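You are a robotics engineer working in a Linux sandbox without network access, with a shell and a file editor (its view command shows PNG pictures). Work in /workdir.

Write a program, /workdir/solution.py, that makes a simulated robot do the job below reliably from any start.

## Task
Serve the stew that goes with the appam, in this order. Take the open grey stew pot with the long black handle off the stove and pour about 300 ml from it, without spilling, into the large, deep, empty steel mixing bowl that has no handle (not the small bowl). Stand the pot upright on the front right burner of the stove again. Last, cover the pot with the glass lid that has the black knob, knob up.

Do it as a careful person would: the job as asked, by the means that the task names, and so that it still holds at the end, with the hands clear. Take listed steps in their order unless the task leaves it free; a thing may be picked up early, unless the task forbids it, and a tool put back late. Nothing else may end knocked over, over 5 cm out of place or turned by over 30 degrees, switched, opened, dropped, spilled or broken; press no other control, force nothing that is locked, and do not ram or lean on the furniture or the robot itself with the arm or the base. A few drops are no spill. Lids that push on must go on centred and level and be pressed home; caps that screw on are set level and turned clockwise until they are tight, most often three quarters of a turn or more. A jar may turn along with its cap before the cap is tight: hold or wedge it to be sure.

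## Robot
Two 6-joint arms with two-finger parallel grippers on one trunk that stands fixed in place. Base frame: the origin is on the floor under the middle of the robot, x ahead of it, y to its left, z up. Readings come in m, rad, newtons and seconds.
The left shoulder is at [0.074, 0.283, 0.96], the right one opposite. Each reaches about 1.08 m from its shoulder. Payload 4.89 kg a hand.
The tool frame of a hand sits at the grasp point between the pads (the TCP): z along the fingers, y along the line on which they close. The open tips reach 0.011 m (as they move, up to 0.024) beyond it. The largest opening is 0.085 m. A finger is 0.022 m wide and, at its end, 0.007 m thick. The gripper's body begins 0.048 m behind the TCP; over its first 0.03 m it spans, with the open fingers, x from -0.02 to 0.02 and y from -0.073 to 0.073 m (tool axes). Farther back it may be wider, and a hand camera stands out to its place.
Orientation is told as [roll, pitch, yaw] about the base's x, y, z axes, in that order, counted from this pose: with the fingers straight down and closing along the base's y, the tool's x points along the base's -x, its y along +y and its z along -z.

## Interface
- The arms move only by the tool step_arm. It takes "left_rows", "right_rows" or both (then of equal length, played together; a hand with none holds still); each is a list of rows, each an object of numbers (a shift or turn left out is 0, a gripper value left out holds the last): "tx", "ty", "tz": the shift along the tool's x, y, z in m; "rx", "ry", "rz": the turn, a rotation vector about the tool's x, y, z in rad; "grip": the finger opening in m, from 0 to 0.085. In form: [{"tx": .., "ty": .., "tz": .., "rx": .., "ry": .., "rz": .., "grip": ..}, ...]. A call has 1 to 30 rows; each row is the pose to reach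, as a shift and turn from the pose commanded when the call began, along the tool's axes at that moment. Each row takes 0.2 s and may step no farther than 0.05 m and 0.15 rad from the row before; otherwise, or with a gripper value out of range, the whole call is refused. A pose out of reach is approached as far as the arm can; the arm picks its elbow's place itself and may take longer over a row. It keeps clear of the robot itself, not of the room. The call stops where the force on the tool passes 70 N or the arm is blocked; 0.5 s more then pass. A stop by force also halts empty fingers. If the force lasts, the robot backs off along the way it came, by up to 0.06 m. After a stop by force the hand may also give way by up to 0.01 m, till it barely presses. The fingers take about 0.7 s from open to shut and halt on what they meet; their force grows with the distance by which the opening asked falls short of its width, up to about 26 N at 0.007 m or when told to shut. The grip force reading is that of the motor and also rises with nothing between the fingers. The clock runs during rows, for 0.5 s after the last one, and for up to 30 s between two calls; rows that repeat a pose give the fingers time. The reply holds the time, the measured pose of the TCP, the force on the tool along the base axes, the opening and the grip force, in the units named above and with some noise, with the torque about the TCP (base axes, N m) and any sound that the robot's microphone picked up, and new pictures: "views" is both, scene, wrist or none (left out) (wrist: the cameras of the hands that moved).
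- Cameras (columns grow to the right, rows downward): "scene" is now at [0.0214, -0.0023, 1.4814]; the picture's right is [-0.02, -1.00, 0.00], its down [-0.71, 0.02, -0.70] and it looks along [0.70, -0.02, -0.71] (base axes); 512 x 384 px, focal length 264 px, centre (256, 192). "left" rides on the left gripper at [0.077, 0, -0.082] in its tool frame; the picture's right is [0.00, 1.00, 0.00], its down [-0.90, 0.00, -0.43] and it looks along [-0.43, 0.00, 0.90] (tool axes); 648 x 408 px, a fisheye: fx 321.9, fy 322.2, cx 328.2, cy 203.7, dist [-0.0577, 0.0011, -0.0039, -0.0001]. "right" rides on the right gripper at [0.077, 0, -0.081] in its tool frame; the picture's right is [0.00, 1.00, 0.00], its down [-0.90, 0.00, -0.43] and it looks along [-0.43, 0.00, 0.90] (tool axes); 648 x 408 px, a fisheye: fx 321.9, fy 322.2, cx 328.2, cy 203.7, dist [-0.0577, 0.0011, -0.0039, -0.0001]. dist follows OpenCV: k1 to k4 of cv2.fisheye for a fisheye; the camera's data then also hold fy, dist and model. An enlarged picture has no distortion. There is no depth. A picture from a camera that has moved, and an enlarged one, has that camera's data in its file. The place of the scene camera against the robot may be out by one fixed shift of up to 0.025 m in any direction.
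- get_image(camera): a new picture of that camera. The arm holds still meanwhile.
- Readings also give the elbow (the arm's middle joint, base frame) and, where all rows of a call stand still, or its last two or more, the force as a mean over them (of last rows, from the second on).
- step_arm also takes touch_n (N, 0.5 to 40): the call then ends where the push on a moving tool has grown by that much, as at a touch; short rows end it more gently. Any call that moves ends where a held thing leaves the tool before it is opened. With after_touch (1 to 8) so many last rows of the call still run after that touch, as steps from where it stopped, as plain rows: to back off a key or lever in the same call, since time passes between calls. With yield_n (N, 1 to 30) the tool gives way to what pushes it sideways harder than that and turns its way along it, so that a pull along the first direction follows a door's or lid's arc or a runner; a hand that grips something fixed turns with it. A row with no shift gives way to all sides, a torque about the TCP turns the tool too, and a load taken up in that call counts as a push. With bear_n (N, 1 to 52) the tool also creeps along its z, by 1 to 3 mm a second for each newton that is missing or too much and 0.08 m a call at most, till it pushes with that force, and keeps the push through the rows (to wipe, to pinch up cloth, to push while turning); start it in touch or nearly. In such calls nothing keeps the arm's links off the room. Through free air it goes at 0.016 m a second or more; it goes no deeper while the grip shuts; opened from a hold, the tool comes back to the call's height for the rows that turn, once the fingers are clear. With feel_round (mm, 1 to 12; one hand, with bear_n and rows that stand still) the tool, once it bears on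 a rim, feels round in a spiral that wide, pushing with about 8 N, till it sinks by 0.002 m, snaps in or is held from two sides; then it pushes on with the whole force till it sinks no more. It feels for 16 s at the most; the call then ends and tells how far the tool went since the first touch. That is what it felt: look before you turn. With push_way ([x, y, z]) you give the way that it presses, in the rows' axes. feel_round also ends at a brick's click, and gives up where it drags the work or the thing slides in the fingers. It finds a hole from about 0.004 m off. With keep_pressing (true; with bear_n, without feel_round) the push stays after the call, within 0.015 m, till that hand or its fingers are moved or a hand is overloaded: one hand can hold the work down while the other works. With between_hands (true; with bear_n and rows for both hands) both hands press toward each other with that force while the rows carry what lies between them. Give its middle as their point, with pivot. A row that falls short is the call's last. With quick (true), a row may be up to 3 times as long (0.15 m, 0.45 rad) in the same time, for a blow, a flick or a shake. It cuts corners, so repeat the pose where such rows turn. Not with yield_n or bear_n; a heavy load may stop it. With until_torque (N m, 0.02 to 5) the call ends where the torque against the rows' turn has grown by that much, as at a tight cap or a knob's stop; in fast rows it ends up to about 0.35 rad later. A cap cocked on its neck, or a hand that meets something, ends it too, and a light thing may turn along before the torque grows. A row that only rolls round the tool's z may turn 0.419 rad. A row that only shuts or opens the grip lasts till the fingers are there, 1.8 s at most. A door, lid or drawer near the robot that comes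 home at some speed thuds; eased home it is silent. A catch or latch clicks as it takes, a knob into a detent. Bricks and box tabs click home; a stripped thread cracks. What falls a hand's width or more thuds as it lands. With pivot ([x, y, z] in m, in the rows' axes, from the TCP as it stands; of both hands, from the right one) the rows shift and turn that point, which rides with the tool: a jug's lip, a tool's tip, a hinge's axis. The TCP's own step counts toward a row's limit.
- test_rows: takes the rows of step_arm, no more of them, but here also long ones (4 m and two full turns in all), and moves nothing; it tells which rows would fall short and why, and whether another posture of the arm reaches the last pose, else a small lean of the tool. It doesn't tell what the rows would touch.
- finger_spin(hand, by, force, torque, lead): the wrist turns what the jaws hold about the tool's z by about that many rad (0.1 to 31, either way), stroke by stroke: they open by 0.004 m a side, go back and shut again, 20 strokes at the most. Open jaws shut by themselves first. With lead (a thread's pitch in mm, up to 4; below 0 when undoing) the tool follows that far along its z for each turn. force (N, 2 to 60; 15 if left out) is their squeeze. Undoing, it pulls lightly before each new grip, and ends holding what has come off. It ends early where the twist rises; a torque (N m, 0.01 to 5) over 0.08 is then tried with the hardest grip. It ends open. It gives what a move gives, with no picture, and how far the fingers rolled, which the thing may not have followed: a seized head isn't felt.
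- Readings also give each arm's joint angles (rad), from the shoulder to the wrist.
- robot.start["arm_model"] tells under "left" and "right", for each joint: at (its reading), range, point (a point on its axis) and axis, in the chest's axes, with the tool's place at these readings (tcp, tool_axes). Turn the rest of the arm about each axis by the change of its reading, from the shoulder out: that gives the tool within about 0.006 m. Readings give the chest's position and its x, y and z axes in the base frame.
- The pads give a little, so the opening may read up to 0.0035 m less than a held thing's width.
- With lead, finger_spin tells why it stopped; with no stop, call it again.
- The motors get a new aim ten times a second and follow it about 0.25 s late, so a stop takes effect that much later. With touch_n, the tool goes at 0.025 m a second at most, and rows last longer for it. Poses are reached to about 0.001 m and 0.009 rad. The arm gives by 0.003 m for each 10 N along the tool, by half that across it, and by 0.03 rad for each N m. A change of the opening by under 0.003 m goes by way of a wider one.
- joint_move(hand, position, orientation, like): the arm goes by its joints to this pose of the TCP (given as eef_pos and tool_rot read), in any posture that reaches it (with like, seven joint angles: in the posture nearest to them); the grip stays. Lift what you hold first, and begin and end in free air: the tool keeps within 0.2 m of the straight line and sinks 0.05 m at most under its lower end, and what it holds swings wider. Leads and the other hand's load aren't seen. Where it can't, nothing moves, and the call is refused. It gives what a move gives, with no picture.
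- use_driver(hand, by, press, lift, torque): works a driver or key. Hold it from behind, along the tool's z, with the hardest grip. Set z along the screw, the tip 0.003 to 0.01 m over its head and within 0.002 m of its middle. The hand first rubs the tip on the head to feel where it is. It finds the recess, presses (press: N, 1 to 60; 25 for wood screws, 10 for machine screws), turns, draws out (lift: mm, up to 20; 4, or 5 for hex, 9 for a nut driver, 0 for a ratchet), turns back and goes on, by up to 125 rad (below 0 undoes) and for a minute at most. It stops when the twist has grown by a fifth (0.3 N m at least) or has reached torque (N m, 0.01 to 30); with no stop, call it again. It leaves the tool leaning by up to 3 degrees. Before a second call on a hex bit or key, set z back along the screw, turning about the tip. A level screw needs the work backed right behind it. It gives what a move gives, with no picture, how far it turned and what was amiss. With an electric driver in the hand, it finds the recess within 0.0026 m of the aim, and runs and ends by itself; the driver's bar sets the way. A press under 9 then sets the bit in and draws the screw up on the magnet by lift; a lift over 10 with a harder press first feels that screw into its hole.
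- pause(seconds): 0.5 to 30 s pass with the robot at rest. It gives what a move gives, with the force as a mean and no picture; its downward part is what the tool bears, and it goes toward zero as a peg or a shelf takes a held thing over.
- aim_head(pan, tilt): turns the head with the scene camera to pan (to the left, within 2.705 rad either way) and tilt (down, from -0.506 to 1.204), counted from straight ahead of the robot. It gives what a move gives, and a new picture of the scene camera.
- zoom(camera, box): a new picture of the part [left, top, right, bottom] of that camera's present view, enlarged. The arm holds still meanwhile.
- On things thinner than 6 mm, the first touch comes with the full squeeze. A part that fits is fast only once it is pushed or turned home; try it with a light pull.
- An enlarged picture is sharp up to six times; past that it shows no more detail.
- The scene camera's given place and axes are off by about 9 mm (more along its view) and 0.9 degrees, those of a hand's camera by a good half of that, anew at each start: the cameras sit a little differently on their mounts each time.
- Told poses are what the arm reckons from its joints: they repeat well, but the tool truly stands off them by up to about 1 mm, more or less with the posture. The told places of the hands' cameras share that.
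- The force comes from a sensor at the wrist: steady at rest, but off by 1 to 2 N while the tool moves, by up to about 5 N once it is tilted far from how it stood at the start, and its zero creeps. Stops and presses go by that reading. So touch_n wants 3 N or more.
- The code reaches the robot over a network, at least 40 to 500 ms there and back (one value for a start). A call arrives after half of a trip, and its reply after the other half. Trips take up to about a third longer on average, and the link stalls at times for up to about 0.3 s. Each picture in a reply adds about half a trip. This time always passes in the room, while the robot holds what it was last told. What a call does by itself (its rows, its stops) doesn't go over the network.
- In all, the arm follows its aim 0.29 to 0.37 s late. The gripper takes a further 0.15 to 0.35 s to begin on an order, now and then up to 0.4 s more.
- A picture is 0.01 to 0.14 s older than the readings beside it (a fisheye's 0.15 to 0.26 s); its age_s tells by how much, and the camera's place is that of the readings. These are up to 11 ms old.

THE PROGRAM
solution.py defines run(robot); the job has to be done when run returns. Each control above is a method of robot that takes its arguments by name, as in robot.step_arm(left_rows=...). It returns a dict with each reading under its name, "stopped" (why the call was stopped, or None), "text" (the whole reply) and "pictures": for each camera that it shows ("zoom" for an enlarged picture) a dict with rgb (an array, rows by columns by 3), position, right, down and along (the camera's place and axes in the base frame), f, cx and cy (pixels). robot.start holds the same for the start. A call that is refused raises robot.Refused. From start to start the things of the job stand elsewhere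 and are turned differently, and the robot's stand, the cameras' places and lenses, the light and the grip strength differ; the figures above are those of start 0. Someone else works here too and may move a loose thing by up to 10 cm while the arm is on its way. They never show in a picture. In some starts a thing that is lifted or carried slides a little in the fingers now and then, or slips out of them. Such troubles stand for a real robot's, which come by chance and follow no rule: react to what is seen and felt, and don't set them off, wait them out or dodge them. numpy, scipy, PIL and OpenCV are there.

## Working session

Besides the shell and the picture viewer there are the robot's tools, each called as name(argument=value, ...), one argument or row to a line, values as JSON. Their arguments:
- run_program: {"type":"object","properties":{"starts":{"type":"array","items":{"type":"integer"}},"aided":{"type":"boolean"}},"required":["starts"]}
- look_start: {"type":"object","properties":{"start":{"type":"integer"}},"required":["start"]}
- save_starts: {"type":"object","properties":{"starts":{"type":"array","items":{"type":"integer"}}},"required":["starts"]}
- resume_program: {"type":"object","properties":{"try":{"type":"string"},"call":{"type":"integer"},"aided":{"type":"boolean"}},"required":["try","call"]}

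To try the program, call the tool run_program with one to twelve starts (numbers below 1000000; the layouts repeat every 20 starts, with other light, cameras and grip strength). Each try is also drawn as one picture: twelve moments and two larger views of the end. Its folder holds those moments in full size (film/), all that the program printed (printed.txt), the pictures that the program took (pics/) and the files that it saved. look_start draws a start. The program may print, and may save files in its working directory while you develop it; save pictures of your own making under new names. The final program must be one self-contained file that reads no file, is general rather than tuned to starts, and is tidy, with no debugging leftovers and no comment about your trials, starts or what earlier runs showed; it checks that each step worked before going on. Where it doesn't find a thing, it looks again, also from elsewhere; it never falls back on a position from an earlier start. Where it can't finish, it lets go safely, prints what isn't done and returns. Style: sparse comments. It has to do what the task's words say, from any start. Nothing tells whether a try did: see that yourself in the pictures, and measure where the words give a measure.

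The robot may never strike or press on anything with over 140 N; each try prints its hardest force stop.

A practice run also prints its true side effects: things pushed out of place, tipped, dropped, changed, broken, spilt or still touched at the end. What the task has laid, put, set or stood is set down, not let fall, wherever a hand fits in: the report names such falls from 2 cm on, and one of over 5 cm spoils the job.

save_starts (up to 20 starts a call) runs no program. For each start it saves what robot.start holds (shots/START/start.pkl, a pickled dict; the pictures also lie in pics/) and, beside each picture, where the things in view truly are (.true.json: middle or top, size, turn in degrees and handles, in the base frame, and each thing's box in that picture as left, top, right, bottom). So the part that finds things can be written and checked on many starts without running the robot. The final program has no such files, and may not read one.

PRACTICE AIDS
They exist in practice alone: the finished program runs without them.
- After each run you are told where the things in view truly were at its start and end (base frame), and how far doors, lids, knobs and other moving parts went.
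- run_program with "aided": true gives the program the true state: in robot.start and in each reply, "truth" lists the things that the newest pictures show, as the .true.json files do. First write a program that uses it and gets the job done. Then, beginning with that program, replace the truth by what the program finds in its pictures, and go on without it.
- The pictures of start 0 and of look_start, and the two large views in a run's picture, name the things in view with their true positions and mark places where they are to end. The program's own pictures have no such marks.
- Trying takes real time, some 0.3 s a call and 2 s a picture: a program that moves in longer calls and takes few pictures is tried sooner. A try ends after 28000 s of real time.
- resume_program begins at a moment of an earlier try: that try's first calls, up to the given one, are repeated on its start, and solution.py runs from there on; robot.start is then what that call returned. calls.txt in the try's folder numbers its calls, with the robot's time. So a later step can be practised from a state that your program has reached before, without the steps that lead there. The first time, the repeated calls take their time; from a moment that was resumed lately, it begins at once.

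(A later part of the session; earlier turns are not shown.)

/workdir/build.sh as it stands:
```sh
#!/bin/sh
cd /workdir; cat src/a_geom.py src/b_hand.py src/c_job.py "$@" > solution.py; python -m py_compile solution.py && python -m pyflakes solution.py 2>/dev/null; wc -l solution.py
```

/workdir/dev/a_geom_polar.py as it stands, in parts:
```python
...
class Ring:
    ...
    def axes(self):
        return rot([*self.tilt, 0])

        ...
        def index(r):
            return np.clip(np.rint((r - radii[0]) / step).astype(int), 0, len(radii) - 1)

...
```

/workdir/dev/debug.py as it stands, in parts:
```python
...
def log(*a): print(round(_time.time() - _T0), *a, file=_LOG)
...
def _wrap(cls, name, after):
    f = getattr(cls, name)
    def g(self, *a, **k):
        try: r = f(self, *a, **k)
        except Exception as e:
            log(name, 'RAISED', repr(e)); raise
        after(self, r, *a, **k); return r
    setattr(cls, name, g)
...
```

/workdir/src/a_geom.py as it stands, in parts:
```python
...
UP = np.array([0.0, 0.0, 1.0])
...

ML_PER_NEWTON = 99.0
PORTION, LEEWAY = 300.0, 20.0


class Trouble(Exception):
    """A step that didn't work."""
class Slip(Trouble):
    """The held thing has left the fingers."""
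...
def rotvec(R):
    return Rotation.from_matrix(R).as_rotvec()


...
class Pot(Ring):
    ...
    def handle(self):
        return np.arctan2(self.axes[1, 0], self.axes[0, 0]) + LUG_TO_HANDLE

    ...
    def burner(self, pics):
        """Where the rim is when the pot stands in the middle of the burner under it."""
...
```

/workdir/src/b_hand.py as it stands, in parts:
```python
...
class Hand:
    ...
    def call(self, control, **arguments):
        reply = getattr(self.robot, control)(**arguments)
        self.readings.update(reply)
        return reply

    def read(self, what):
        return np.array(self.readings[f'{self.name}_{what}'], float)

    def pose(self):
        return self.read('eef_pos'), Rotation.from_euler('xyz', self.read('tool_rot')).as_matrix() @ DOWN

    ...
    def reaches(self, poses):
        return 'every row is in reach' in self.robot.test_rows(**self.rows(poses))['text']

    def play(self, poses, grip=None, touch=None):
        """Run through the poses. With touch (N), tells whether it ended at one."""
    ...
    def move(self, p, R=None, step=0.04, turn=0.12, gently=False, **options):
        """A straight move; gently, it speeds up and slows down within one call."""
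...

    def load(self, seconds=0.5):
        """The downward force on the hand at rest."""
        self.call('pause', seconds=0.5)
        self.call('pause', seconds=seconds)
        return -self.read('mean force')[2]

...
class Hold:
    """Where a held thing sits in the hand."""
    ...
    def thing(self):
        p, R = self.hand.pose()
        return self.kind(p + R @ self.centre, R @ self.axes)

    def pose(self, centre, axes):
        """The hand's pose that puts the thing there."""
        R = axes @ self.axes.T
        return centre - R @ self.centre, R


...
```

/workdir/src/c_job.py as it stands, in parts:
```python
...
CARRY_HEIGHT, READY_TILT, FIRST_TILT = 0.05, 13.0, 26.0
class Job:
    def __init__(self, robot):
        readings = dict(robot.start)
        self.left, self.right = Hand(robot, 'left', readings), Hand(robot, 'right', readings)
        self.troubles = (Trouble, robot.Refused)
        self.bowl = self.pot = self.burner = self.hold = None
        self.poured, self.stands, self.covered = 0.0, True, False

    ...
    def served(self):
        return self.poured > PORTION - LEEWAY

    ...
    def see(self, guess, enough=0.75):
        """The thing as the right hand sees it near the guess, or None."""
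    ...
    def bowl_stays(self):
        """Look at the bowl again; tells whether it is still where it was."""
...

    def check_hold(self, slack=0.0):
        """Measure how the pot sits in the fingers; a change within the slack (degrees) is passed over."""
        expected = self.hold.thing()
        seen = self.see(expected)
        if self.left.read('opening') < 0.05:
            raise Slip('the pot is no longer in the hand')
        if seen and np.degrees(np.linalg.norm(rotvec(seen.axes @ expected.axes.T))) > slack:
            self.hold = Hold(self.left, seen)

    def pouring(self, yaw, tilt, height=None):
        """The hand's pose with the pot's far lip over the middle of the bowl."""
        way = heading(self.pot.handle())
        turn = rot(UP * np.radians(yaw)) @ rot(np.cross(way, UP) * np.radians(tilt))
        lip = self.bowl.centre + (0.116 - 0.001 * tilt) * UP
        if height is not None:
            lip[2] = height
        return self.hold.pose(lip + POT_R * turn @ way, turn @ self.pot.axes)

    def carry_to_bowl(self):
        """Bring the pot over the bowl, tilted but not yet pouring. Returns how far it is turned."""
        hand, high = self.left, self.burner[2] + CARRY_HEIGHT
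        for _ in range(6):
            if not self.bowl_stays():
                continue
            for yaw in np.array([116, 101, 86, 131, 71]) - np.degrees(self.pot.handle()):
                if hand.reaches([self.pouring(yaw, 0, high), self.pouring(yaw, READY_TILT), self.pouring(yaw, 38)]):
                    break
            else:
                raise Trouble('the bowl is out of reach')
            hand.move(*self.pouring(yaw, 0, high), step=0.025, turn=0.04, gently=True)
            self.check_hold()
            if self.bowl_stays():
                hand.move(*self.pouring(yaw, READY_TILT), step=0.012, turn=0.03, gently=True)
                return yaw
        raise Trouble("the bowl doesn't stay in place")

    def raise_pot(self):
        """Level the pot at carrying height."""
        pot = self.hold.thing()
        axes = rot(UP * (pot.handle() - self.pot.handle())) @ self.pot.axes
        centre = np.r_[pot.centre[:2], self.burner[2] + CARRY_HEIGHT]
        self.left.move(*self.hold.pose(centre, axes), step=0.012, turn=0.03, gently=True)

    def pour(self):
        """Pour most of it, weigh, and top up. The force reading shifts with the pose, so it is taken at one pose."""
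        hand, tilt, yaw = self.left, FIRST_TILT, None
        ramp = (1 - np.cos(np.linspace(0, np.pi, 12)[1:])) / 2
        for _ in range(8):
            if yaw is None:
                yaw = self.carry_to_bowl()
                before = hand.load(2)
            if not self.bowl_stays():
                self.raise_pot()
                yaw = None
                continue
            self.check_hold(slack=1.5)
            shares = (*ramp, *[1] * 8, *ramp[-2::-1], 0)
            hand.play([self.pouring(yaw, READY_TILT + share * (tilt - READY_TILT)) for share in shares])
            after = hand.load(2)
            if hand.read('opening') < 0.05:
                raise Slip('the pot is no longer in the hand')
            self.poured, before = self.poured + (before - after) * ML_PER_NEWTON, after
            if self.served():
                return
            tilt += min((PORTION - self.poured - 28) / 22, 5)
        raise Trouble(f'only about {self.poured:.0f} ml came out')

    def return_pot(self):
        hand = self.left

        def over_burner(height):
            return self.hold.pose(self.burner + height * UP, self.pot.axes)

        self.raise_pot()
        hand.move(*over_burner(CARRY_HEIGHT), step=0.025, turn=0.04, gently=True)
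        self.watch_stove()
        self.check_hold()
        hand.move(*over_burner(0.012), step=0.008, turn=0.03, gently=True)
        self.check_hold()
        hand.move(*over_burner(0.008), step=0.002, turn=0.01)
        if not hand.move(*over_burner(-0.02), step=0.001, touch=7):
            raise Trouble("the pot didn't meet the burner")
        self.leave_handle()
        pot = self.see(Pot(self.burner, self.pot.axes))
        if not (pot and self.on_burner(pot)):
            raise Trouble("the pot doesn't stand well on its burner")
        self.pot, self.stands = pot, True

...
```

```bash
cd /workdir && cp -r src dev/src_023 && python - <<'EOF'
import re
s = open('src/c_job.py').read()
old = s[s.index('    def check_hold(self'):s.index('    def pouring(self')]
new = '''    def check_hold(self, slack=0.0):
        """Measure how the pot sits in the fingers. Tells whether it has slid by more than the slack (degrees)."""
        expected = self.hold.thing()
        seen = self.see(expected)
        if self.left.read('opening') < 0.05:
            raise Slip('the pot is no longer in the hand')
        slid = bool(seen) and np.degrees(np.linalg.norm(rotvec(seen.axes @ expected.axes.T))) > slack
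        if slid:
            self.hold = Hold(self.left, seen)
        return slid

    def weigh(self):
        """The stew in the held pot (ml, up to a constant), told by the moment on the hand and by the force."""
        hand, pot = self.left, self.hold.thing()
        lever = (pot.centre - STEW_BELOW_RIM * pot.axes[:, 2] - hand.pose()[0]) * [1, 1, 0]
        force, moment = np.mean([(hand.load(), hand.read('moment') @ np.cross(UP, lever)) for _ in range(3)], 0)
        return ML_PER_NEWTON * np.array([MOMENT_GAIN * moment / (lever @ lever), force])

'''
s = s.replace(old, new)
old = s[s.index('    def carry_to_bowl(self'):s.index('    def raise_pot(self')]
new = '''    def carry_to_bowl(self):
        """Bring the pot, level, over the bowl. Returns how far it is turned."""
        hand, high = self.left, self.burner[2] + CARRY_HEIGHT
        for _ in range(6):
            if not self.bowl_stays():
                continue
            for yaw in np.array([116, 101, 86, 131, 71]) - np.degrees(self.pot.handle()):
                if hand.reaches([self.pouring(yaw, 0, high), self.pouring(yaw, READY_TILT), self.pouring(yaw, 38)]):
                    break
            else:
                raise Trouble('the bowl is out of reach')
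            hand.move(*self.pouring(yaw, 0, high), step=0.025, turn=0.04, gently=True)
            self.check_hold()
            if self.bowl_stays():
                return yaw
        raise Trouble("the bowl doesn't stay in place")

'''
s = s.replace(old, new)
old = s[s.index('    def pour(self'):s.index('    def return_pot(self')]
new = '''    def ready_to_pour(self, yaw):
        """Lower the pot to the bowl and make sure of both. Returns how far it is turned, and its weighing."""
        for _ in range(6):
            self.left.move(*self.pouring(yaw, READY_TILT), step=0.012, turn=0.03, gently=True)
            weighing = self.weigh()
            if not self.bowl_stays():
                self.raise_pot()
                yaw = self.carry_to_bowl()
            elif not self.check_hold(slack=1.5):
                return yaw, weighing
        raise Trouble("the pot and the bowl don't stay in place")

    def pour(self):
        """Pour about half, weigh, and top up. The moment is the finer gauge, unless the pot slides meanwhile."""
        ramp = (1 - np.cos(np.linspace(0, np.pi, 12)[1:])) / 2
        shares, yaw = np.r_[ramp, np.ones(8), ramp[-2::-1], 0], self.carry_to_bowl()
        for _ in range(7):
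            yaw, before = self.ready_to_pour(yaw)
            self.left.play([self.pouring(yaw, tilt) for tilt in READY_TILT + shares * (self.tilt - READY_TILT)])
            by_moment, by_force = before - self.weigh()
            self.poured += by_force if self.check_hold(slack=1.5) else by_moment
            if self.served():
                return
            self.tilt += np.clip((PORTION - self.poured - ML_AT_SAME_TILT) / ML_PER_DEGREE, 0.2, 5)
        raise Trouble(f'only about {self.poured:.0f} ml came out')

'''
s = s.replace(old, new)
s = s.replace("self.poured, self.stands, self.covered = 0.0, True, False", "self.poured, self.tilt, self.stands, self.covered = 0.0, FIRST_TILT, True, False")
open('src/c_job.py', 'w').write(s)

s = open('src/a_geom.py').read()
s = s.replace('''ML_PER_NEWTON = 99.0
PORTION, LEEWAY = 300.0, 20.0
''', '''# The stew: the portion (ml), how it is weighed, and how much a tilt of the pot gives.
PORTION, LEEWAY = 300.0, 22.0
ML_PER_NEWTON, MOMENT_GAIN, STEW_BELOW_RIM = 99.0, 1.07, 0.033
ML_PER_DEGREE, ML_AT_SAME_TILT = 31.0, 16.0
''')
open('src/a_geom.py', 'w').write(s)

s = open('src/b_hand.py').read()
s = s.replace('''    def load(self, seconds=0.5):
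        """The downward force on the hand at rest."""
        self.call('pause', seconds=0.5)
        self.call('pause', seconds=seconds)
''', '''    def load(self):
        """The downward force on the hand, once it has come to rest."""
        for _ in range(2):
            self.call('pause', seconds=0.5)
''')
open('src/b_hand.py', 'w').write(s)
s = open('dev/debug.py').read()
s += "_wrap(Job, 'weigh', lambda j, r: log('WEIGH', r, 'tilt', round(j.tilt, 2), 'poured', round(j.poured)))\n"
open('dev/debug.py', 'w').write(s)
EOF
./build.sh dev/debug.py
```

```text
936 solution.py
```

run_program(
  starts=[22,23,27,30,31,37],
)

```text
start 22: the program ran to its end; ended at 288 s after 164 calls; force stops 0; side effects: none; picture: runs/024_start22/film.png
truly, at the start (base frame, m): stew pot middle [0.743, 0.304, 0.985], turned -90.0 degrees; steel mixing bowl middle [0.605, 0.025, 0.847], turned 95.0 degrees; large glass lid middle [0.553, -0.472, 0.829], turned -67.0 degrees; front right burner knob middle [0.616, 0.29, 0.854], turned to 0.0 degrees (shut 0.0, open 150.0); back right burner knob middle [0.616, 0.41, 0.854], turned to 0.0 degrees (shut 0.0, open 150.0)
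truly, at the end (base frame, m): stew pot middle [0.757, 0.312, 0.985], turned -90.0 degrees; steel mixing bowl middle [0.605, 0.025, 0.847], turned 95.0 degrees; large glass lid middle [0.79, 0.299, 1.052], turned -18.0 degrees; pan support middle [0.794, 0.3, 0.917], turned -45.0 degrees; burner head middle [0.792, 0.3, 0.909], turned 48.0 degrees; pan support middle [1.027, 0.3, 0.916], turned -60.0 degrees; burner head middle [1.027, 0.3, 0.909], turned 0.0 degrees; front right burner knob middle [0.616, 0.29, 0.854], turned to 0.0 degrees (shut 0.0, open 150.0); back right burner knob middle [0.616, 0.41, 0.854], turned to 0.0 degrees (shut 0.0, open 150.0); appam pan middle [0.828, -0.035, 0.826], turned -90.0 degrees; fluted dinner plate middle [0.758, 0.671, 0.949], turned -90.0 degrees; appam pancake middle [0.756, 0.675, 0.948]; pan support middle [0.792, 0.65, 0.916], turned -70.0 degrees; burner head middle [0.792, 0.65, 0.909], turned -30.0 degrees; back left burner knob middle [0.616, 0.54, 0.854], turned to 150.0 degrees (shut 0.0, open 150.0)
truly, parts that move: front right burner knob turns from 0 (shut) to 150 (open) degrees: 0 at the start, 0 to 0 on the way, 0 at the end; back right burner knob turns from 0 (shut) to 150 (open) degrees: 0 at the start, 0 to 0 on the way, 0 at the end; back left burner knob turns from 0 (shut) to 150 (open) degrees: 150 at the start, 150 to 150 on the way, 150 at the end; front left burner knob turns from 0 (shut) to 150 (open) degrees: 0 at the start, 0 to 0 on the way, 0 at the end; top drawer slides from 0 (shut) to 475 (open) mm: 0 at the start, 0 to 0 on the way, 0 at the end; second drawer slides from 0 (shut) to 475 (open) mm: 0 at the start, 0 to 0 on the way, 0 at the end
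Done: about 318 ml served, the pot is back on its burner and covered.

start 23: the program ran to its end; ended at 205 s after 116 calls; force stops 1, the hardest at 250 N; side effects: spilled 155 ml or g; something was spilt; picture: runs/024_start23/film.png
truly, at the start (base frame, m): stew pot middle [0.693, 0.254, 0.985], turned -90.0 degrees; steel mixing bowl middle [0.547, -0.04, 0.847], turned -12.0 degrees; large glass lid middle [0.507, -0.485, 0.829], turned 158.0 degrees; front right burner knob middle [0.566, 0.24, 0.854], turned to 0.0 degrees (shut 0.0, open 150.0); back right burner knob middle [0.566, 0.36, 0.854], turned to 0.0 degrees (shut 0.0, open 150.0); pan support middle [0.742, 0.25, 0.917], turned -44.0 degrees
truly, at the end (base frame, m): stew pot middle [0.829, 0.3, 0.947], turned -110.0 degrees; steel mixing bowl middle [0.547, -0.04, 0.847], turned -12.0 degrees; front right burner top [0.742, 0.25, 0.941], turned -90.0 degrees; large glass lid middle [0.507, -0.485, 0.829], turned 158.0 degrees; pan support middle [0.739, 0.249, 0.917], turned -29.0 degrees; burner head middle [0.746, 0.256, 0.909], turned 30.0 degrees; back right burner knob middle [0.566, 0.36, 0.854], turned to 0.0 degrees (shut 0.0, open 150.0); front right burner knob middle [0.566, 0.24, 0.854], turned to 0.0 degrees (shut 0.0, open 150.0); back left burner knob middle [0.566, 0.49, 0.854], turned to 150.0 degrees (shut 0.0, open 150.0); fluted dinner plate middle [0.708, 0.621, 0.949], turned -90.0 degrees; appam pancake middle [0.706, 0.625, 0.948]; pan support middle [0.742, 0.6, 0.916], turned -70.0 degrees; burner head middle [0.742, 0.6, 0.909], turned -30.0 degrees; front left burner knob middle [0.566, 0.61, 0.854], turned to 0.0 degrees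 (shut 0.0, open 150.0)
truly, parts that move: front right burner knob turns from 0 (shut) to 150 (open) degrees: 0 at the start, 0 to 0 on the way, 0 at the end; back right burner knob turns from 0 (shut) to 150 (open) degrees: 0 at the start, 0 to 0 on the way, 0 at the end; back left burner knob turns from 0 (shut) to 150 (open) degrees: 150 at the start, 150 to 150 on the way, 150 at the end; front left burner knob turns from 0 (shut) to 150 (open) degrees: 0 at the start, 0 to 0 on the way, 0 at the end
Trouble: left hand: stopped in row 2 (left hand): the force on the tool passed its limit at 250 N (the readings are from after the stop); the commanded pose is now the measured one
Trouble: left hand: a pose is out of reach
Trouble: left hand: a pose is out of reach
Trouble: left hand: a pose is out of reach
Not done: standing the pot on its burner, covering the pot

start 27: the program ran to its end; ended at 300 s after 174 calls; force stops 0; side effects: none; picture: runs/024_start27/film.png
truly, at the start (base frame, m): stew pot middle [0.793, 0.254, 0.985], turned -90.0 degrees; steel mixing bowl middle [0.61, -0.057, 0.847], turned -42.0 degrees; large glass lid middle [0.631, -0.431, 0.829], turned 174.0 degrees
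truly, at the end (base frame, m): stew pot middle [0.81, 0.259, 0.985], turned -89.0 degrees; steel mixing bowl middle [0.61, -0.057, 0.847], turned -42.0 degrees; large glass lid middle [0.844, 0.247, 1.052], turned -143.0 degrees; pan support middle [0.844, 0.248, 0.917], turned -44.0 degrees; burner head middle [0.842, 0.25, 0.909], turned 48.0 degrees; pan support middle [1.077, 0.25, 0.916], turned -60.0 degrees; burner head middle [1.077, 0.25, 0.909], turned 0.0 degrees; front right burner knob middle [0.666, 0.24, 0.854], turned to 0.0 degrees (shut 0.0, open 150.0); back right burner knob middle [0.666, 0.36, 0.854], turned to 0.0 degrees (shut 0.0, open 150.0); appam pan middle [0.878, -0.085, 0.826], turned -90.0 degrees; fluted dinner plate middle [0.808, 0.621, 0.949], turned -90.0 degrees
truly, parts that move: front right burner knob turns from 0 (shut) to 150 (open) degrees: 0 at the start, 0 to 0 on the way, 0 at the end; back right burner knob turns from 0 (shut) to 150 (open) degrees: 0 at the start, 0 to 0 on the way, 0 at the end; back left burner knob turns from 0 (shut) to 150 (open) degrees: 150 at the start, 150 to 150 on the way, 150 at the end; front left burner knob turns from 0 (shut) to 150 (open) degrees: 0 at the start, 0 to 0 on the way, 0 at the end; top drawer slides from 0 (shut) to 475 (open) mm: 0 at the start, 0 to 0 on the way, 0 at the end; second drawer slides from 0 (shut) to 475 (open) mm: 0 at the start, 0 to 0 on the way, 0 at the end
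Done: about 312 ml served, the pot is back on its burner and covered.

start 30: the program ran to its end; ended at 277 s after 164 calls; force stops 0; side effects: none; picture: runs/024_start30/film.png
truly, at the start (base frame, m): stew pot middle [0.743, 0.254, 0.985], turned -90.0 degrees; steel mixing bowl middle [0.565, -0.088, 0.847], turned -142.0 degrees; large glass lid middle [0.551, -0.442, 0.829], turned -78.0 degrees
truly, at the end (base frame, m): stew pot middle [0.757, 0.26, 0.985], turned -90.0 degrees; steel mixing bowl middle [0.565, -0.088, 0.847], turned -142.0 degrees; large glass lid middle [0.792, 0.247, 1.052], turned -32.0 degrees; pan support middle [0.792, 0.25, 0.917], turned -44.0 degrees; burner head middle [0.792, 0.25, 0.909], turned 48.0 degrees; pan support middle [1.027, 0.25, 0.916], turned -60.0 degrees; burner head middle [1.027, 0.25, 0.909], turned 0.0 degrees; front right burner knob middle [0.616, 0.24, 0.854], turned to 0.0 degrees (shut 0.0, open 150.0); back right burner knob middle [0.616, 0.36, 0.854], turned to 0.0 degrees (shut 0.0, open 150.0); appam pan middle [0.828, -0.085, 0.826], turned -90.0 degrees; fluted dinner plate middle [0.758, 0.621, 0.949], turned -90.0 degrees; appam pancake middle [0.756, 0.625, 0.948]; pan support middle [0.792, 0.6, 0.916], turned -70.0 degrees
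truly, parts that move: front right burner knob turns from 0 (shut) to 150 (open) degrees: 0 at the start, 0 to 0 on the way, 0 at the end; back right burner knob turns from 0 (shut) to 150 (open) degrees: 0 at the start, 0 to 0 on the way, 0 at the end; back left burner knob turns from 0 (shut) to 150 (open) degrees: 150 at the start, 150 to 150 on the way, 150 at the end; front left burner knob turns from 0 (shut) to 150 (open) degrees: 0 at the start, 0 to 0 on the way, 0 at the end; top drawer slides from 0 (shut) to 475 (open) mm: 0 at the start, 0 to 0 on the way, 0 at the end; second drawer slides from 0 (shut) to 475 (open) mm: 0 at the start, 0 to 0 on the way, 0 at the end
Done: about 292 ml served, the pot is back on its burner and covered.

start 31: the program ran to its end; ended at 345 s after 168 calls; force stops 0; side effects: none; picture: runs/024_start31/film.png
truly, at the start (base frame, m): stew pot middle [0.743, 0.305, 0.985], turned -90.0 degrees; steel mixing bowl middle [0.529, -0.115, 0.847], turned 176.0 degrees; large glass lid middle [0.554, -0.424, 0.829], turned 164.0 degrees; front right burner knob middle [0.616, 0.29, 0.854], turned to 0.0 degrees (shut 0.0, open 150.0)
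truly, at the end (base frame, m): stew pot middle [0.757, 0.31, 0.985], turned -90.0 degrees; steel mixing bowl middle [0.529, -0.115, 0.847], turned 176.0 degrees; large glass lid middle [0.793, 0.296, 1.052], turned -146.0 degrees; pan support middle [0.792, 0.301, 0.917], turned -44.0 degrees; burner head middle [0.792, 0.3, 0.909], turned 48.0 degrees; pan support middle [1.027, 0.3, 0.916], turned -60.0 degrees; burner head middle [1.027, 0.3, 0.909], turned 0.0 degrees; front right burner knob middle [0.616, 0.29, 0.854], turned to 0.0 degrees (shut 0.0, open 150.0); back right burner knob middle [0.616, 0.41, 0.854], turned to 0.0 degrees (shut 0.0, open 150.0); appam pan middle [0.828, -0.035, 0.826], turned -90.0 degrees; fluted dinner plate middle [0.758, 0.671, 0.949], turned -90.0 degrees; appam pancake middle [0.756, 0.675, 0.948]; pan support middle [0.792, 0.65, 0.916], turned -70.0 degrees
truly, parts that move: front right burner knob turns from 0 (shut) to 150 (open) degrees: 0 at the start, 0 to 0 on the way, 0 at the end; back right burner knob turns from 0 (shut) to 150 (open) degrees: 0 at the start, 0 to 0 on the way, 0 at the end; back left burner knob turns from 0 (shut) to 150 (open) degrees: 150 at the start, 150 to 150 on the way, 150 at the end; front left burner knob turns from 0 (shut) to 150 (open) degrees: 0 at the start, 0 to 0 on the way, 0 at the end; top drawer slides from 0 (shut) to 475 (open) mm: 0 at the start, 0 to 0 on the way, 0 at the end; second drawer slides from 0 (shut) to 475 (open) mm: 0 at the start, 0 to 0 on the way, 0 at the end
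Done: about 278 ml served, the pot is back on its burner and covered.

start 37: the program ran to its end; ended at 287 s after 164 calls; force stops 0; side effects: none; picture: runs/024_start37/film.png
truly, at the start (base frame, m): stew pot middle [0.793, 0.354, 0.985], turned -90.0 degrees; steel mixing bowl middle [0.577, 0.056, 0.847], turned 159.0 degrees; large glass lid middle [0.607, -0.475, 0.829], turned -98.0 degrees; front right burner knob middle [0.666, 0.34, 0.854], turned to 0.0 degrees (shut 0.0, open 150.0); back right burner knob middle [0.666, 0.46, 0.854], turned to 0.0 degrees (shut 0.0, open 150.0)
truly, at the end (base frame, m): stew pot middle [0.807, 0.36, 0.985], turned -90.0 degrees; steel mixing bowl middle [0.577, 0.056, 0.847], turned 159.0 degrees; large glass lid middle [0.842, 0.347, 1.051], turned -48.0 degrees; pan support middle [0.842, 0.35, 0.917], turned -44.0 degrees; burner head middle [0.842, 0.35, 0.909], turned 48.0 degrees; pan support middle [1.077, 0.35, 0.916], turned -60.0 degrees; burner head middle [1.077, 0.35, 0.909], turned 0.0 degrees; front right burner knob middle [0.666, 0.34, 0.854], turned to 0.0 degrees (shut 0.0, open 150.0); back right burner knob middle [0.666, 0.46, 0.854], turned to 0.0 degrees (shut 0.0, open 150.0); appam pan middle [0.878, 0.015, 0.826], turned -90.0 degrees; fluted dinner plate middle [0.808, 0.721, 0.949], turned -90.0 degrees; appam pancake middle [0.806, 0.725, 0.948]; pan support middle [0.842, 0.7, 0.916], turned -70.0 degrees; back left burner knob middle [0.666, 0.59, 0.854], turned to 150.0 degrees (shut 0.0, open 150.0); burner head middle [0.842, 0.7, 0.909], turned -30.0 degrees
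truly, parts that move: front right burner knob turns from 0 (shut) to 150 (open) degrees: 0 at the start, 0 to 0 on the way, 0 at the end; back right burner knob turns from 0 (shut) to 150 (open) degrees: 0 at the start, 0 to 0 on the way, 0 at the end; back left burner knob turns from 0 (shut) to 150 (open) degrees: 150 at the start, 150 to 150 on the way, 150 at the end; front left burner knob turns from 0 (shut) to 150 (open) degrees: 0 at the start, 0 to 0 on the way, 0 at the end; top drawer slides from 0 (shut) to 475 (open) mm: 0 at the start, 0 to 0 on the way, 0 at the end; second drawer slides from 0 (shut) to 475 (open) mm: 0 at the start, 0 to 0 on the way, 0 at the end
Done: about 314 ml served, the pot is back on its burner and covered.
```

```bash
cd /workdir && cat dev/lg.sh; grep -vE '    find' runs/024_start23/log.txt | cut -c1-260 | tail -75
```

```text
#!/bin/sh
# usage: lg.sh run pattern
sed 's/ sag.*//' runs/$1/log.txt | grep -v '^[0-9]*     find' | grep -E "$2" | sed 's/^[0-9]* *//; s/play //; s/None //g; s/False //' | tr -s ' ' | cut -c1-200
241   play 13 None None False left t99.7 p[ 451.5  151.3 1036.4] F[  2.   -1.  -23.3] M[2.3 1.  0.2] open 64.0 ff 36 sag [0.6 0.3 0.7] [-0.1  0.1  0.1] q[ 0.7  0.   0.   2.2  0.5 -2.5 -1. ]
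254   load 23.3 101.9 [2.09, -0.77, -23.3] [2.26, 0.95, 0.15]
257   load 23.43 104.1 [2.19, -0.85, -23.43] [2.27, 0.94, 0.14]
259   load 23.79 106.3 [2.17, -0.93, -23.79] [2.27, 0.9, 0.14]
259 WEIGH [2108.7 2327.2] tilt 26.0 poured 0
262   play 1 None None False right t107.2 p[ 545.2 -192.9 1130.6] F[-0.8 -1.4  2.7] M[-0.2 -0.  -0.1] open 85.0 ff 0 sag [ 0.2 -1.1  1. ] [-0.2  0.2  0.3] q[-0.3 -0.   0.   1.8  1.4  0.5  1. ]
264   look p14_right
264 DONE bowl_stays True 0
267   look p15_right
267   see Pot [ 509.9   35.2 1027.6] n[  6.8 -10.2] yaw 110.1 seen 0.00 => Pot [ 509.1   35.  1027.9] n[  6.5 -10.3] yaw 110.0 seen 0.96
267 HOLD [106.9  64.5  36.3] [-27.3 103.3 -98.4] Pot [ 509.9   35.2 1027.6] n[  6.8 -10.2] yaw 110.1 seen 0.00
343   play 30 None None False left t114.5 p[ 451.7  151.2 1036.7] F[  2.1  -0.8 -22.4] M[2.1 0.9 0.1] open 62.8 ff 42 sag [0.8 0.2 1. ] [0.2 0.3 0.2] q[ 0.7  0.   0.   2.2  0.5 -2.5 -1. ]
361   load 22.23 116.7 [1.88, -1.01, -22.23] [2.15, 0.92, 0.12]
363   load 22.53 118.9 [1.74, -0.63, -22.53] [2.16, 0.89, 0.1]
366   load 22.26 121.2 [1.86, -0.6, -22.26] [2.14, 0.93, 0.11]
366 WEIGH [2016.9 2211.7] tilt 26.0 poured 0
370   look p16_right
370   see Pot [ 510.    35.2 1027. ] n[  7.  -10.5] yaw 110.1 seen 0.00 => Pot [ 511.2   34.4 1029.3] n[ 6.5 -9.7] yaw 109.3 seen 0.98
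370 HOLD [106.9  64.5  36.3] [-27.3 103.3 -98.4] Pot [ 510.    35.2 1027. ] n[  7.  -10.5] yaw 110.1 seen 0.00
371   play 2 None None False left t122.8 p[ 451.7  151.1 1036.7] F[  2.   -0.8 -22.1] M[2.1 0.9 0.1] open 62.8 ff 41 sag [0.8 0.1 1. ] [0.2 0.3 0.2] q[ 0.7  0.   0.   2.2  0.5 -2.5 -1. ]
374   load 22.2 125.0 [2.07, -0.78, -22.2] [2.15, 0.94, 0.17]
377   load 21.87 127.2 [2.09, -1.12, -21.87] [2.14, 0.98, 0.18]
381   load 21.64 129.4 [1.93, -1.17, -21.64] [2.14, 1.0, 0.19]
381 WEIGH [2034.8 2168.4] tilt 31.0 poured 92
382   play 1 None None False right t130.3 p[ 545.2 -192.9 1130.6] F[-0.8 -0.7  2.3] M[-0.2 -0.  -0.1] open 85.0 ff 0 sag [ 0.2 -1.1  1. ] [-0.2  0.2  0.3] q[-0.3 -0.   0.   1.8  1.4  0.5  1. ]
385   look p17_right
385 DONE bowl_stays True 92
388   look p18_right
389   see Pot [ 510.    35.2 1027. ] n[  7.  -10.5] yaw 110.1 seen 0.00 => None
389 HOLD [106.9  64.5  36.3] [-27.3 103.3 -98.4] Pot [ 510.    35.2 1027. ] n[  7.  -10.5] yaw 110.1 seen 0.00
461   play 30 None None False left t138.8 p[ 451.3  151.4 1036.3] F[  1.9  -1.2 -21.6] M[2.1 1.  0.2] open 58.9 ff 41 sag [0.4 0.4 0.6] [ 0.1  0.5 -0.2] q[ 0.7  0.   0.   2.2  0.5 -2.5 -1. ]
474   load 21.87 141.0 [1.44, -1.21, -21.87] [2.1, 0.91, 0.19]
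480   load 22.06 143.2 [1.55, -1.34, -22.06] [2.11, 0.9, 0.22]
483   load 22.36 145.4 [1.6, -1.26, -22.36] [2.11, 0.85, 0.2]
483 WEIGH [1973.9 2187.6] tilt 31.0 poured 92
486   look p19_right
486   see Pot [ 509.    35.4 1026.6] n[  7.2 -10.5] yaw 109.8 seen 0.00 => Pot [ 515.5   36.4 1036.1] n[ 6.4 -6.5] yaw 107.4 seen 0.99
486 HOLD [111.8  55.8  42.2] [ -26.3  105.8 -102.7] Pot [ 515.5   36.4 1036.1] n[ 6.4 -6.5] yaw 107.4 seen 0.00
496   play 5 None None False left t147.5 p[ 440.8  147.2 1036.6] F[  1.9  -1.2 -21.4] M[2.  1.1 0.2] open 58.9 ff 41 sag [0.7 0.1 1.2] [-0.2  0.4 -0.2] q[ 0.8  0.1  0.   2.1  0.5 -2.6 -1. ]
505   load 21.4 149.7 [2.0, -1.08, -21.4] [2.0, 1.09, 0.21]
507   load 21.52 151.9 [1.85, -1.11, -21.52] [2.0, 1.05, 0.19]
510   load 21.72 154.1 [1.82, -0.98, -21.72] [2.01, 1.03, 0.15]
510 WEIGH [1923.6 2133.1] tilt 36.0 poured 73
510   play 1 None None False right t155.0 p[ 545.1 -192.9 1130.7] F[-0.4 -2.3  1.9] M[-0.1  0.  -0. ] open 85.0 ff 0 sag [ 0.1 -1.1  1.1] [-0.2  0.2  0.3] q[-0.3 -0.   0.   1.8  1.4  0.5  1. ]
514   look p20_right
514 DONE bowl_stays True 73
516   look p21_right
516   see Pot [ 509.3   34.8 1028.1] n[  7.  -10.1] yaw 109.7 seen 0.00 => Pot [ 509.3   34.9 1027.8] n[  6.9 -10.1] yaw 109.7 seen 0.93
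516 HOLD [111.8  55.8  42.2] [ -26.3  105.8 -102.7] Pot [ 509.3   34.8 1028.1] n[  7.  -10.1] yaw 109.7 seen 0.00
569   play 30 None None False left t163.0 p[ 440.4  147.3 1036.5] F[  2.   -1.1 -19. ] M[1.6 0.9 0.2] open 55.4 ff 39 sag [0.3 0.2 1.1] [-0.8 -0.3 -0.1] q[ 0.8  0.1  0.   2.1  0.5 -2.6 -1.1]
576   load 18.69 165.2 [1.74, -0.86, -18.69] [1.62, 0.94, 0.15]
578   load 18.47 167.4 [1.49, -0.86, -18.47] [1.6, 0.96, 0.14]
580   load 18.29 169.6 [1.63, -1.04, -18.29] [1.59, 1.0, 0.18]
580 WEIGH [1585.5 1829.8] tilt 36.0 poured 73
582   look p22_right
582   see Pot [ 509.    34.9 1029.8] n[ 6.3 -9.6] yaw 109.8 seen 0.00 => Pot [ 509.3   41.9 1035.7] n[ 5.7 -7.4] yaw 109.7 seen 0.99
582 HOLD [108.1  47.6  43.7] [ -24.6  107.2 -104.3] Pot [ 509.3   41.9 1035.7] n[ 5.7 -7.4] yaw 109.7 seen 0.00
582 DONE pour None 376
584   play 10 None None False left t172.7 p[ 441.5  146.  1060.1] F[  1.6  -0.9 -19. ] M[1.6 0.9 0.1] open 55.4 ff 39 sag [0.1 0.1 1.1] [-0.1  0.2  0. ] q[ 0.8  0.   0.   2.1  0.6 -2.6 -0.9]
590 play RAISED Trouble('left hand: a pose is out of reach')
590 return_pot RAISED Trouble('left hand: a pose is out of reach')
591   play 2 0.0 None False left t178.1 p[ 600.6  279.6 1059.9] F[  2.   -1.5 -18.2] M[1.  1.6 0.3] open 55.0 ff 38 sag [0.2 0.2 0.6] [ 0.1 -0.1 -0.1] q[ 0.4  0.2  0.   1.9  0.5 -2.6 -0.9]
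600   play 151 None 7 True left t187.1 p[600.7 279.5 995.1] F[  2.3  -1.9 -13.8] M[0.9 1.1 0.2] open 48.0 ff 42 sag [0. 0. 0.] [0. 0. 0.] q[ 0.4  0.3  0.   2.   0.8 -2.6 -1. ]
629 play RAISED Trouble('left hand: stopped in row 2 (left hand): the force on the tool passed its limit at 250 N (the readings are from after the stop); the commanded pose is now the measured one')
629 clear_stove RAISED Trouble('left hand: stopped in row 2 (left hand): the force on the tool passed its limit at 250 N (the readings are from after the stop); the commanded pose is now the measured one')
629 serve RAISED Trouble('left hand: stopped in row 2 (left hand): the force on the tool passed its limit at 250 N (the readings are from after the stop); the commanded pose is now the measured one')
692   play 16 None None False right t195.4 p[ 302.  -601.4 1253. ] F[-0.3 -0.9 -0.1] M[ 0.1 -0.   0. ] open 85.0 ff 0 sag [ 2.  -1.4  3. ] [-0.   0.1  0.3] q[-1.1 -0.5  0.   1.6  1.2  1.6 -1.1]
771 play RAISED Trouble('left hand: a pose is out of reach')
771 serve RAISED Trouble('left hand: a pose is out of reach')
784   play 1 None None False right t201.9 p[ 302.1 -601.1 1253.1] F[ 0.  -1.2  0.5] M[0.2 0.  0. ] open 85.0 ff 0 sag [ 2.1 -1.1  3.1] [-0.1  0.1  0.3] q[-1.1 -0.5  0.   1.6  1.2  1.6 -1.1]
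796 play RAISED Trouble('left hand: a pose is out of reach')
796 serve RAISED Trouble('left hand: a pose is out of reach')
808   play 1 None None False right t203.7 p[ 302.1 -601.1 1253.1] F[-0.4 -1.   1.1] M[ 0.1 -0.1  0. ] open 85.0 ff 0 sag [ 2.1 -1.1  3.1] [-0.1  0.1  0.3] q[-1.1 -0.5  0.   1.6  1.2  1.6 -1.1]
820 play RAISED Trouble('left hand: a pose is out of reach')
820 serve RAISED Trouble('left hand: a pose is out of reach')
```

View /workdir/runs/024_start23/film.png

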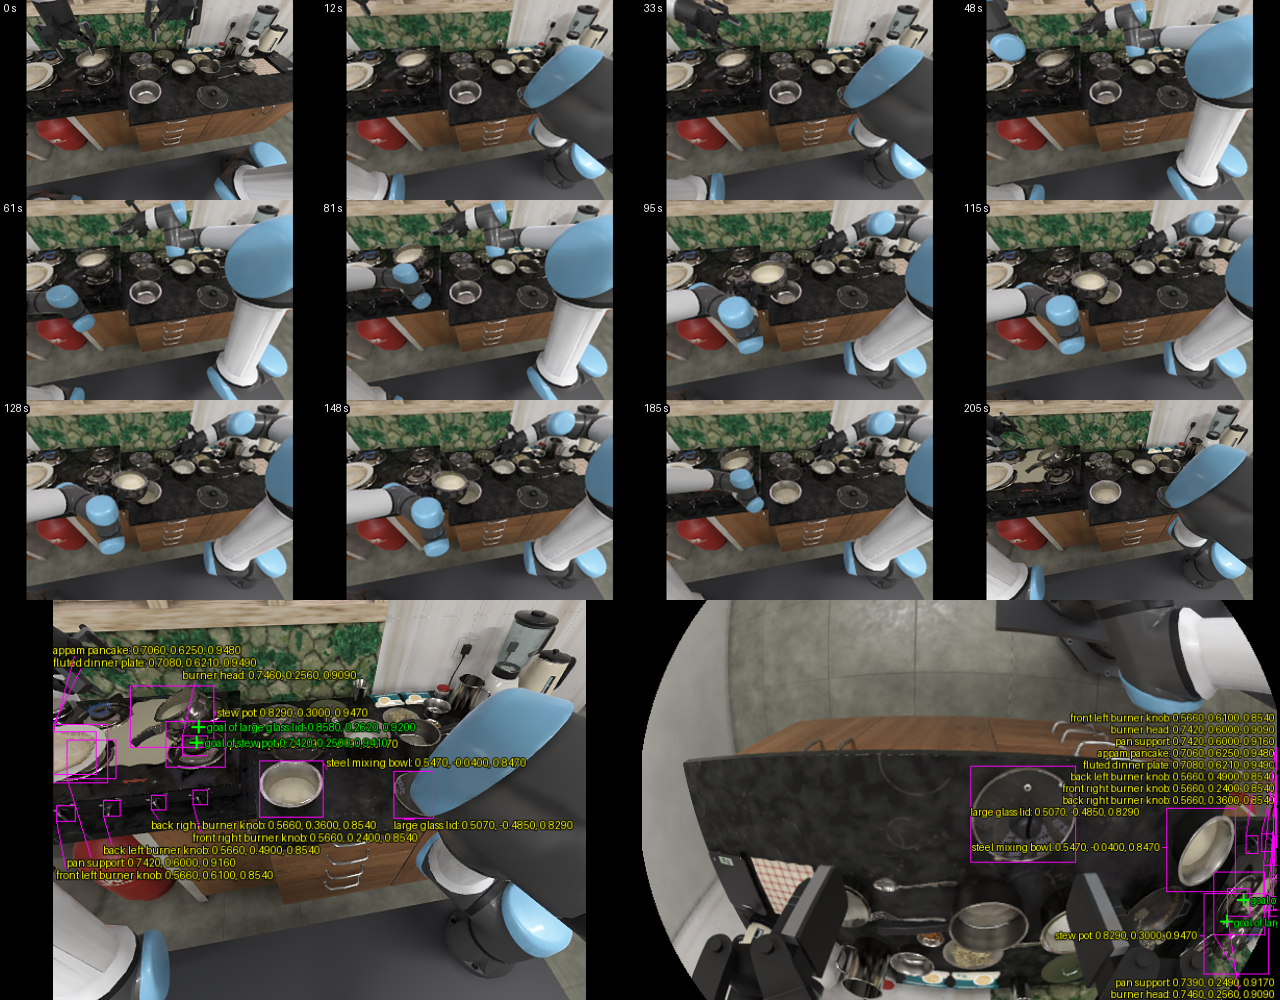

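```bash
cd /workdir && grep -vE '    find' runs/024_start23/log.txt | cut -c1-230 | sed -n '/POT Pot/,/WEIGH/p' | sed 's/ sag.*q/ q/'; grep -n 'out of reach\|fall' runs/024_start23/calls.txt | head; sed -n '95,116p' runs/024_start23/calls.txt | cut -c1-200
```

```text
75 POT Pot [ 727.5  243.1 1029.8] n[0.2 1.6] yaw 139.9 seen 0.00 burner [ 739.5  247.1 1029.8] mount [-1.9  5.1  2.6] [0.4 0.3 0.2] RMOUNT [0.1 0.  7.6] [ 0.2  0.1 -0.4]
75   reaches True
77   play 9 0.076 None False left t55.4 p[ 512.9  398.1 1103.2] F[ 2.3 -2.  -0.2] M[ 0.  -0.   0.4] open 76.4 ff 0 q[ 0.1 -0.2  0.   2.2  0.5 -2.3 -0.9]
82   play 19 None 8 False left t59.9 p[ 530.   386.3 1011.6] F[ 2.1 -1.7 -0.6] M[ 0.  -0.1  0.3] open 76.4 ff 0 q[ 0.1  0.   0.   2.3  0.8 -2.3 -0.9]
85   load 0.44 62.0 [1.73, -1.98, -0.44] [0.01, -0.03, 0.33]
87   look p09_right
87   see Pot [ 727.5  243.1 1029.8] n[0.2 1.6] yaw 139.9 seen 0.00 => Pot [ 727.5  242.9 1029.9] n[0.3 1.5] yaw 139.4 seen 1.00
91   play 22 None 4 False left t67.6 p[ 618.5  326.4 1011.8] F[ 1.5 -1.6 -1. ] M[ 0.1 -0.1  0.3] open 76.4 ff 0 q[ 0.3  0.3  0.   2.   0.7 -2.5 -0.9]
95   play 18 None 3 True left t71.2 p[ 628.2  320.2 1011.9] F[0.7 0.  0.3] M[ 0.  -0.   0.2] open 76.4 ff 0 q[ 0.3  0.3  0.   2.   0.7 -2.5 -0.9]
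95   corner [91.2 42.2]
96   play 1 None None False left t72.2 p[ 626.   320.3 1011.7] F[ 1.8 -1.  -0.5] M[ 0.  -0.1  0.2] open 76.4 ff 0 q[ 0.3  0.3  0.   2.   0.7 -2.5 -0.9]
98   play 13 None 3 True left t74.5 p[ 625.9  320.3 1017.3] F[ 2.  -1.5 -1.7] M[ 0.1 -0.   0.3] open 76.4 ff 1 q[ 0.3  0.3  0.   2.   0.7 -2.5 -0.9]
98   corner [93.  36.5]
101   play 5 None None False left t76.2 p[ 623.4  324.6 1010.5] F[ 0.5 -0.8 -0.3] M[0.4 0.5 0.4] open 77.6 ff 5 q[ 0.3  0.3  0.   2.   0.7 -2.5 -0.8]
111   play 2 0.0 None False left t78.2 p[ 623.7  324.7 1007.5] F[  1.7  -1.3 -13.1] M[1.5 1.6 0.2] open 64.0 ff 37 q[ 0.3  0.3  0.   2.   0.7 -2.5 -0.8]
111 DONE seat_grip True 0
130   play 5 None None False left t81.2 p[ 624.1  324.  1025.5] F[  1.9  -1.6 -22.9] M[1.7 2.  0.3] open 64.0 ff 36 q[ 0.3  0.3  0.   2.   0.7 -2.5 -0.7]
141   load 23.52 83.4 [1.81, -1.26, -23.52] [1.7, 1.95, 0.27]
159   play 10 None None False left t86.1 p[ 623.8  324.8 1061.7] F[  1.8  -1.3 -22.9] M[1.7 2.  0.3] open 64.0 ff 36 q[ 0.3  0.2  0.   1.9  0.6 -2.5 -0.7]
162   look p10_right
162   see Pot [ 725.5  245.5 1097.9] n[-4.5  5.4] yaw 140.1 seen 0.00 => Pot [ 721.2  248.6 1099.4] n[-5.   7.6] yaw 136.1 seen 0.84
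162 HOLD [106.3  65.2  34.3] [-27.5 103.1 -98.1] Pot [ 721.2  248.6 1099.4] n[-5.   7.6] yaw 136.1 seen 0.00
162 DONE take_pot None 0
186   play 7 None None False right t89.6 p[ 545.3 -192.6 1130.6] F[ 0.1 -1.5  3. ] M[-0.3  0.1  0.1] open 85.0 ff 0 q[-0.3 -0.   0.   1.8  1.4  0.5  1. ]
191   look p11_right
191 DONE bowl_stays True 0
191   reaches True
211   play 19 None None False left t94.8 p[ 453.   152.1 1060.4] F[  1.9  -1.1 -23.6] M[2.4 0.9 0.1] open 64.0 ff 37 q[ 0.7 -0.   0.   2.2  0.6 -2.5 -0.8]
216   look p12_right
216   see Pot [ 508.6   37.1 1080.3] n[1.1 1.1] yaw 110.3 seen 0.00 => Pot [ 510.6   37.4 1081.2] n[1.  1.4] yaw 110.2 seen 0.94
216 HOLD [106.9  64.5  36.3] [-27.3 103.3 -98.4] Pot [ 510.6   37.4 1081.2] n[1.  1.4] yaw 110.2 seen 0.00
218   play 1 None None False right t96.2 p[ 545.2 -192.8 1130.6] F[-1.2 -1.6  2.4] M[-0.2 -0.  -0.1] open 85.0 ff 0 q[-0.3 -0.   0.   1.8  1.4  0.5  1. ]
220   look p13_right
220 DONE bowl_stays True 0
220 DONE carry_to_bowl -29.790714031587243 0
241   play 13 None None False left t99.7 p[ 451.5  151.3 1036.4] F[  2.   -1.  -23.3] M[2.3 1.  0.2] open 64.0 ff 36 q[ 0.7  0.   0.   2.2  0.5 -2.5 -1. ]
254   load 23.3 101.9 [2.09, -0.77, -23.3] [2.26, 0.95, 0.15]
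257   load 23.43 104.1 [2.19, -0.85, -23.43] [2.27, 0.94, 0.14]
259   load 23.79 106.3 [2.17, -0.93, -23.79] [2.27, 0.9, 0.14]
259 WEIGH [2108.7 2327.2] tilt 26.0 poured 0
95 155.1 s get_image
96 155.3 s zoom
97 163.0 s step_arm
98 164.1 s pause
99 165.2 s pause
100 166.3 s pause
101 167.4 s pause
102 168.5 s pause
103 169.6 s pause
104 169.7 s zoom
105 172.7 s step_arm
106 177.0 s step_arm
107 178.1 s step_arm
108 185.4 s step_arm
109 187.1 s step_arm
110 190.7 s step_arm
111 195.4 s step_arm
112 201.0 s step_arm
113 201.9 s step_arm
114 202.8 s step_arm
115 203.7 s step_arm
116 204.6 s step_arm
```

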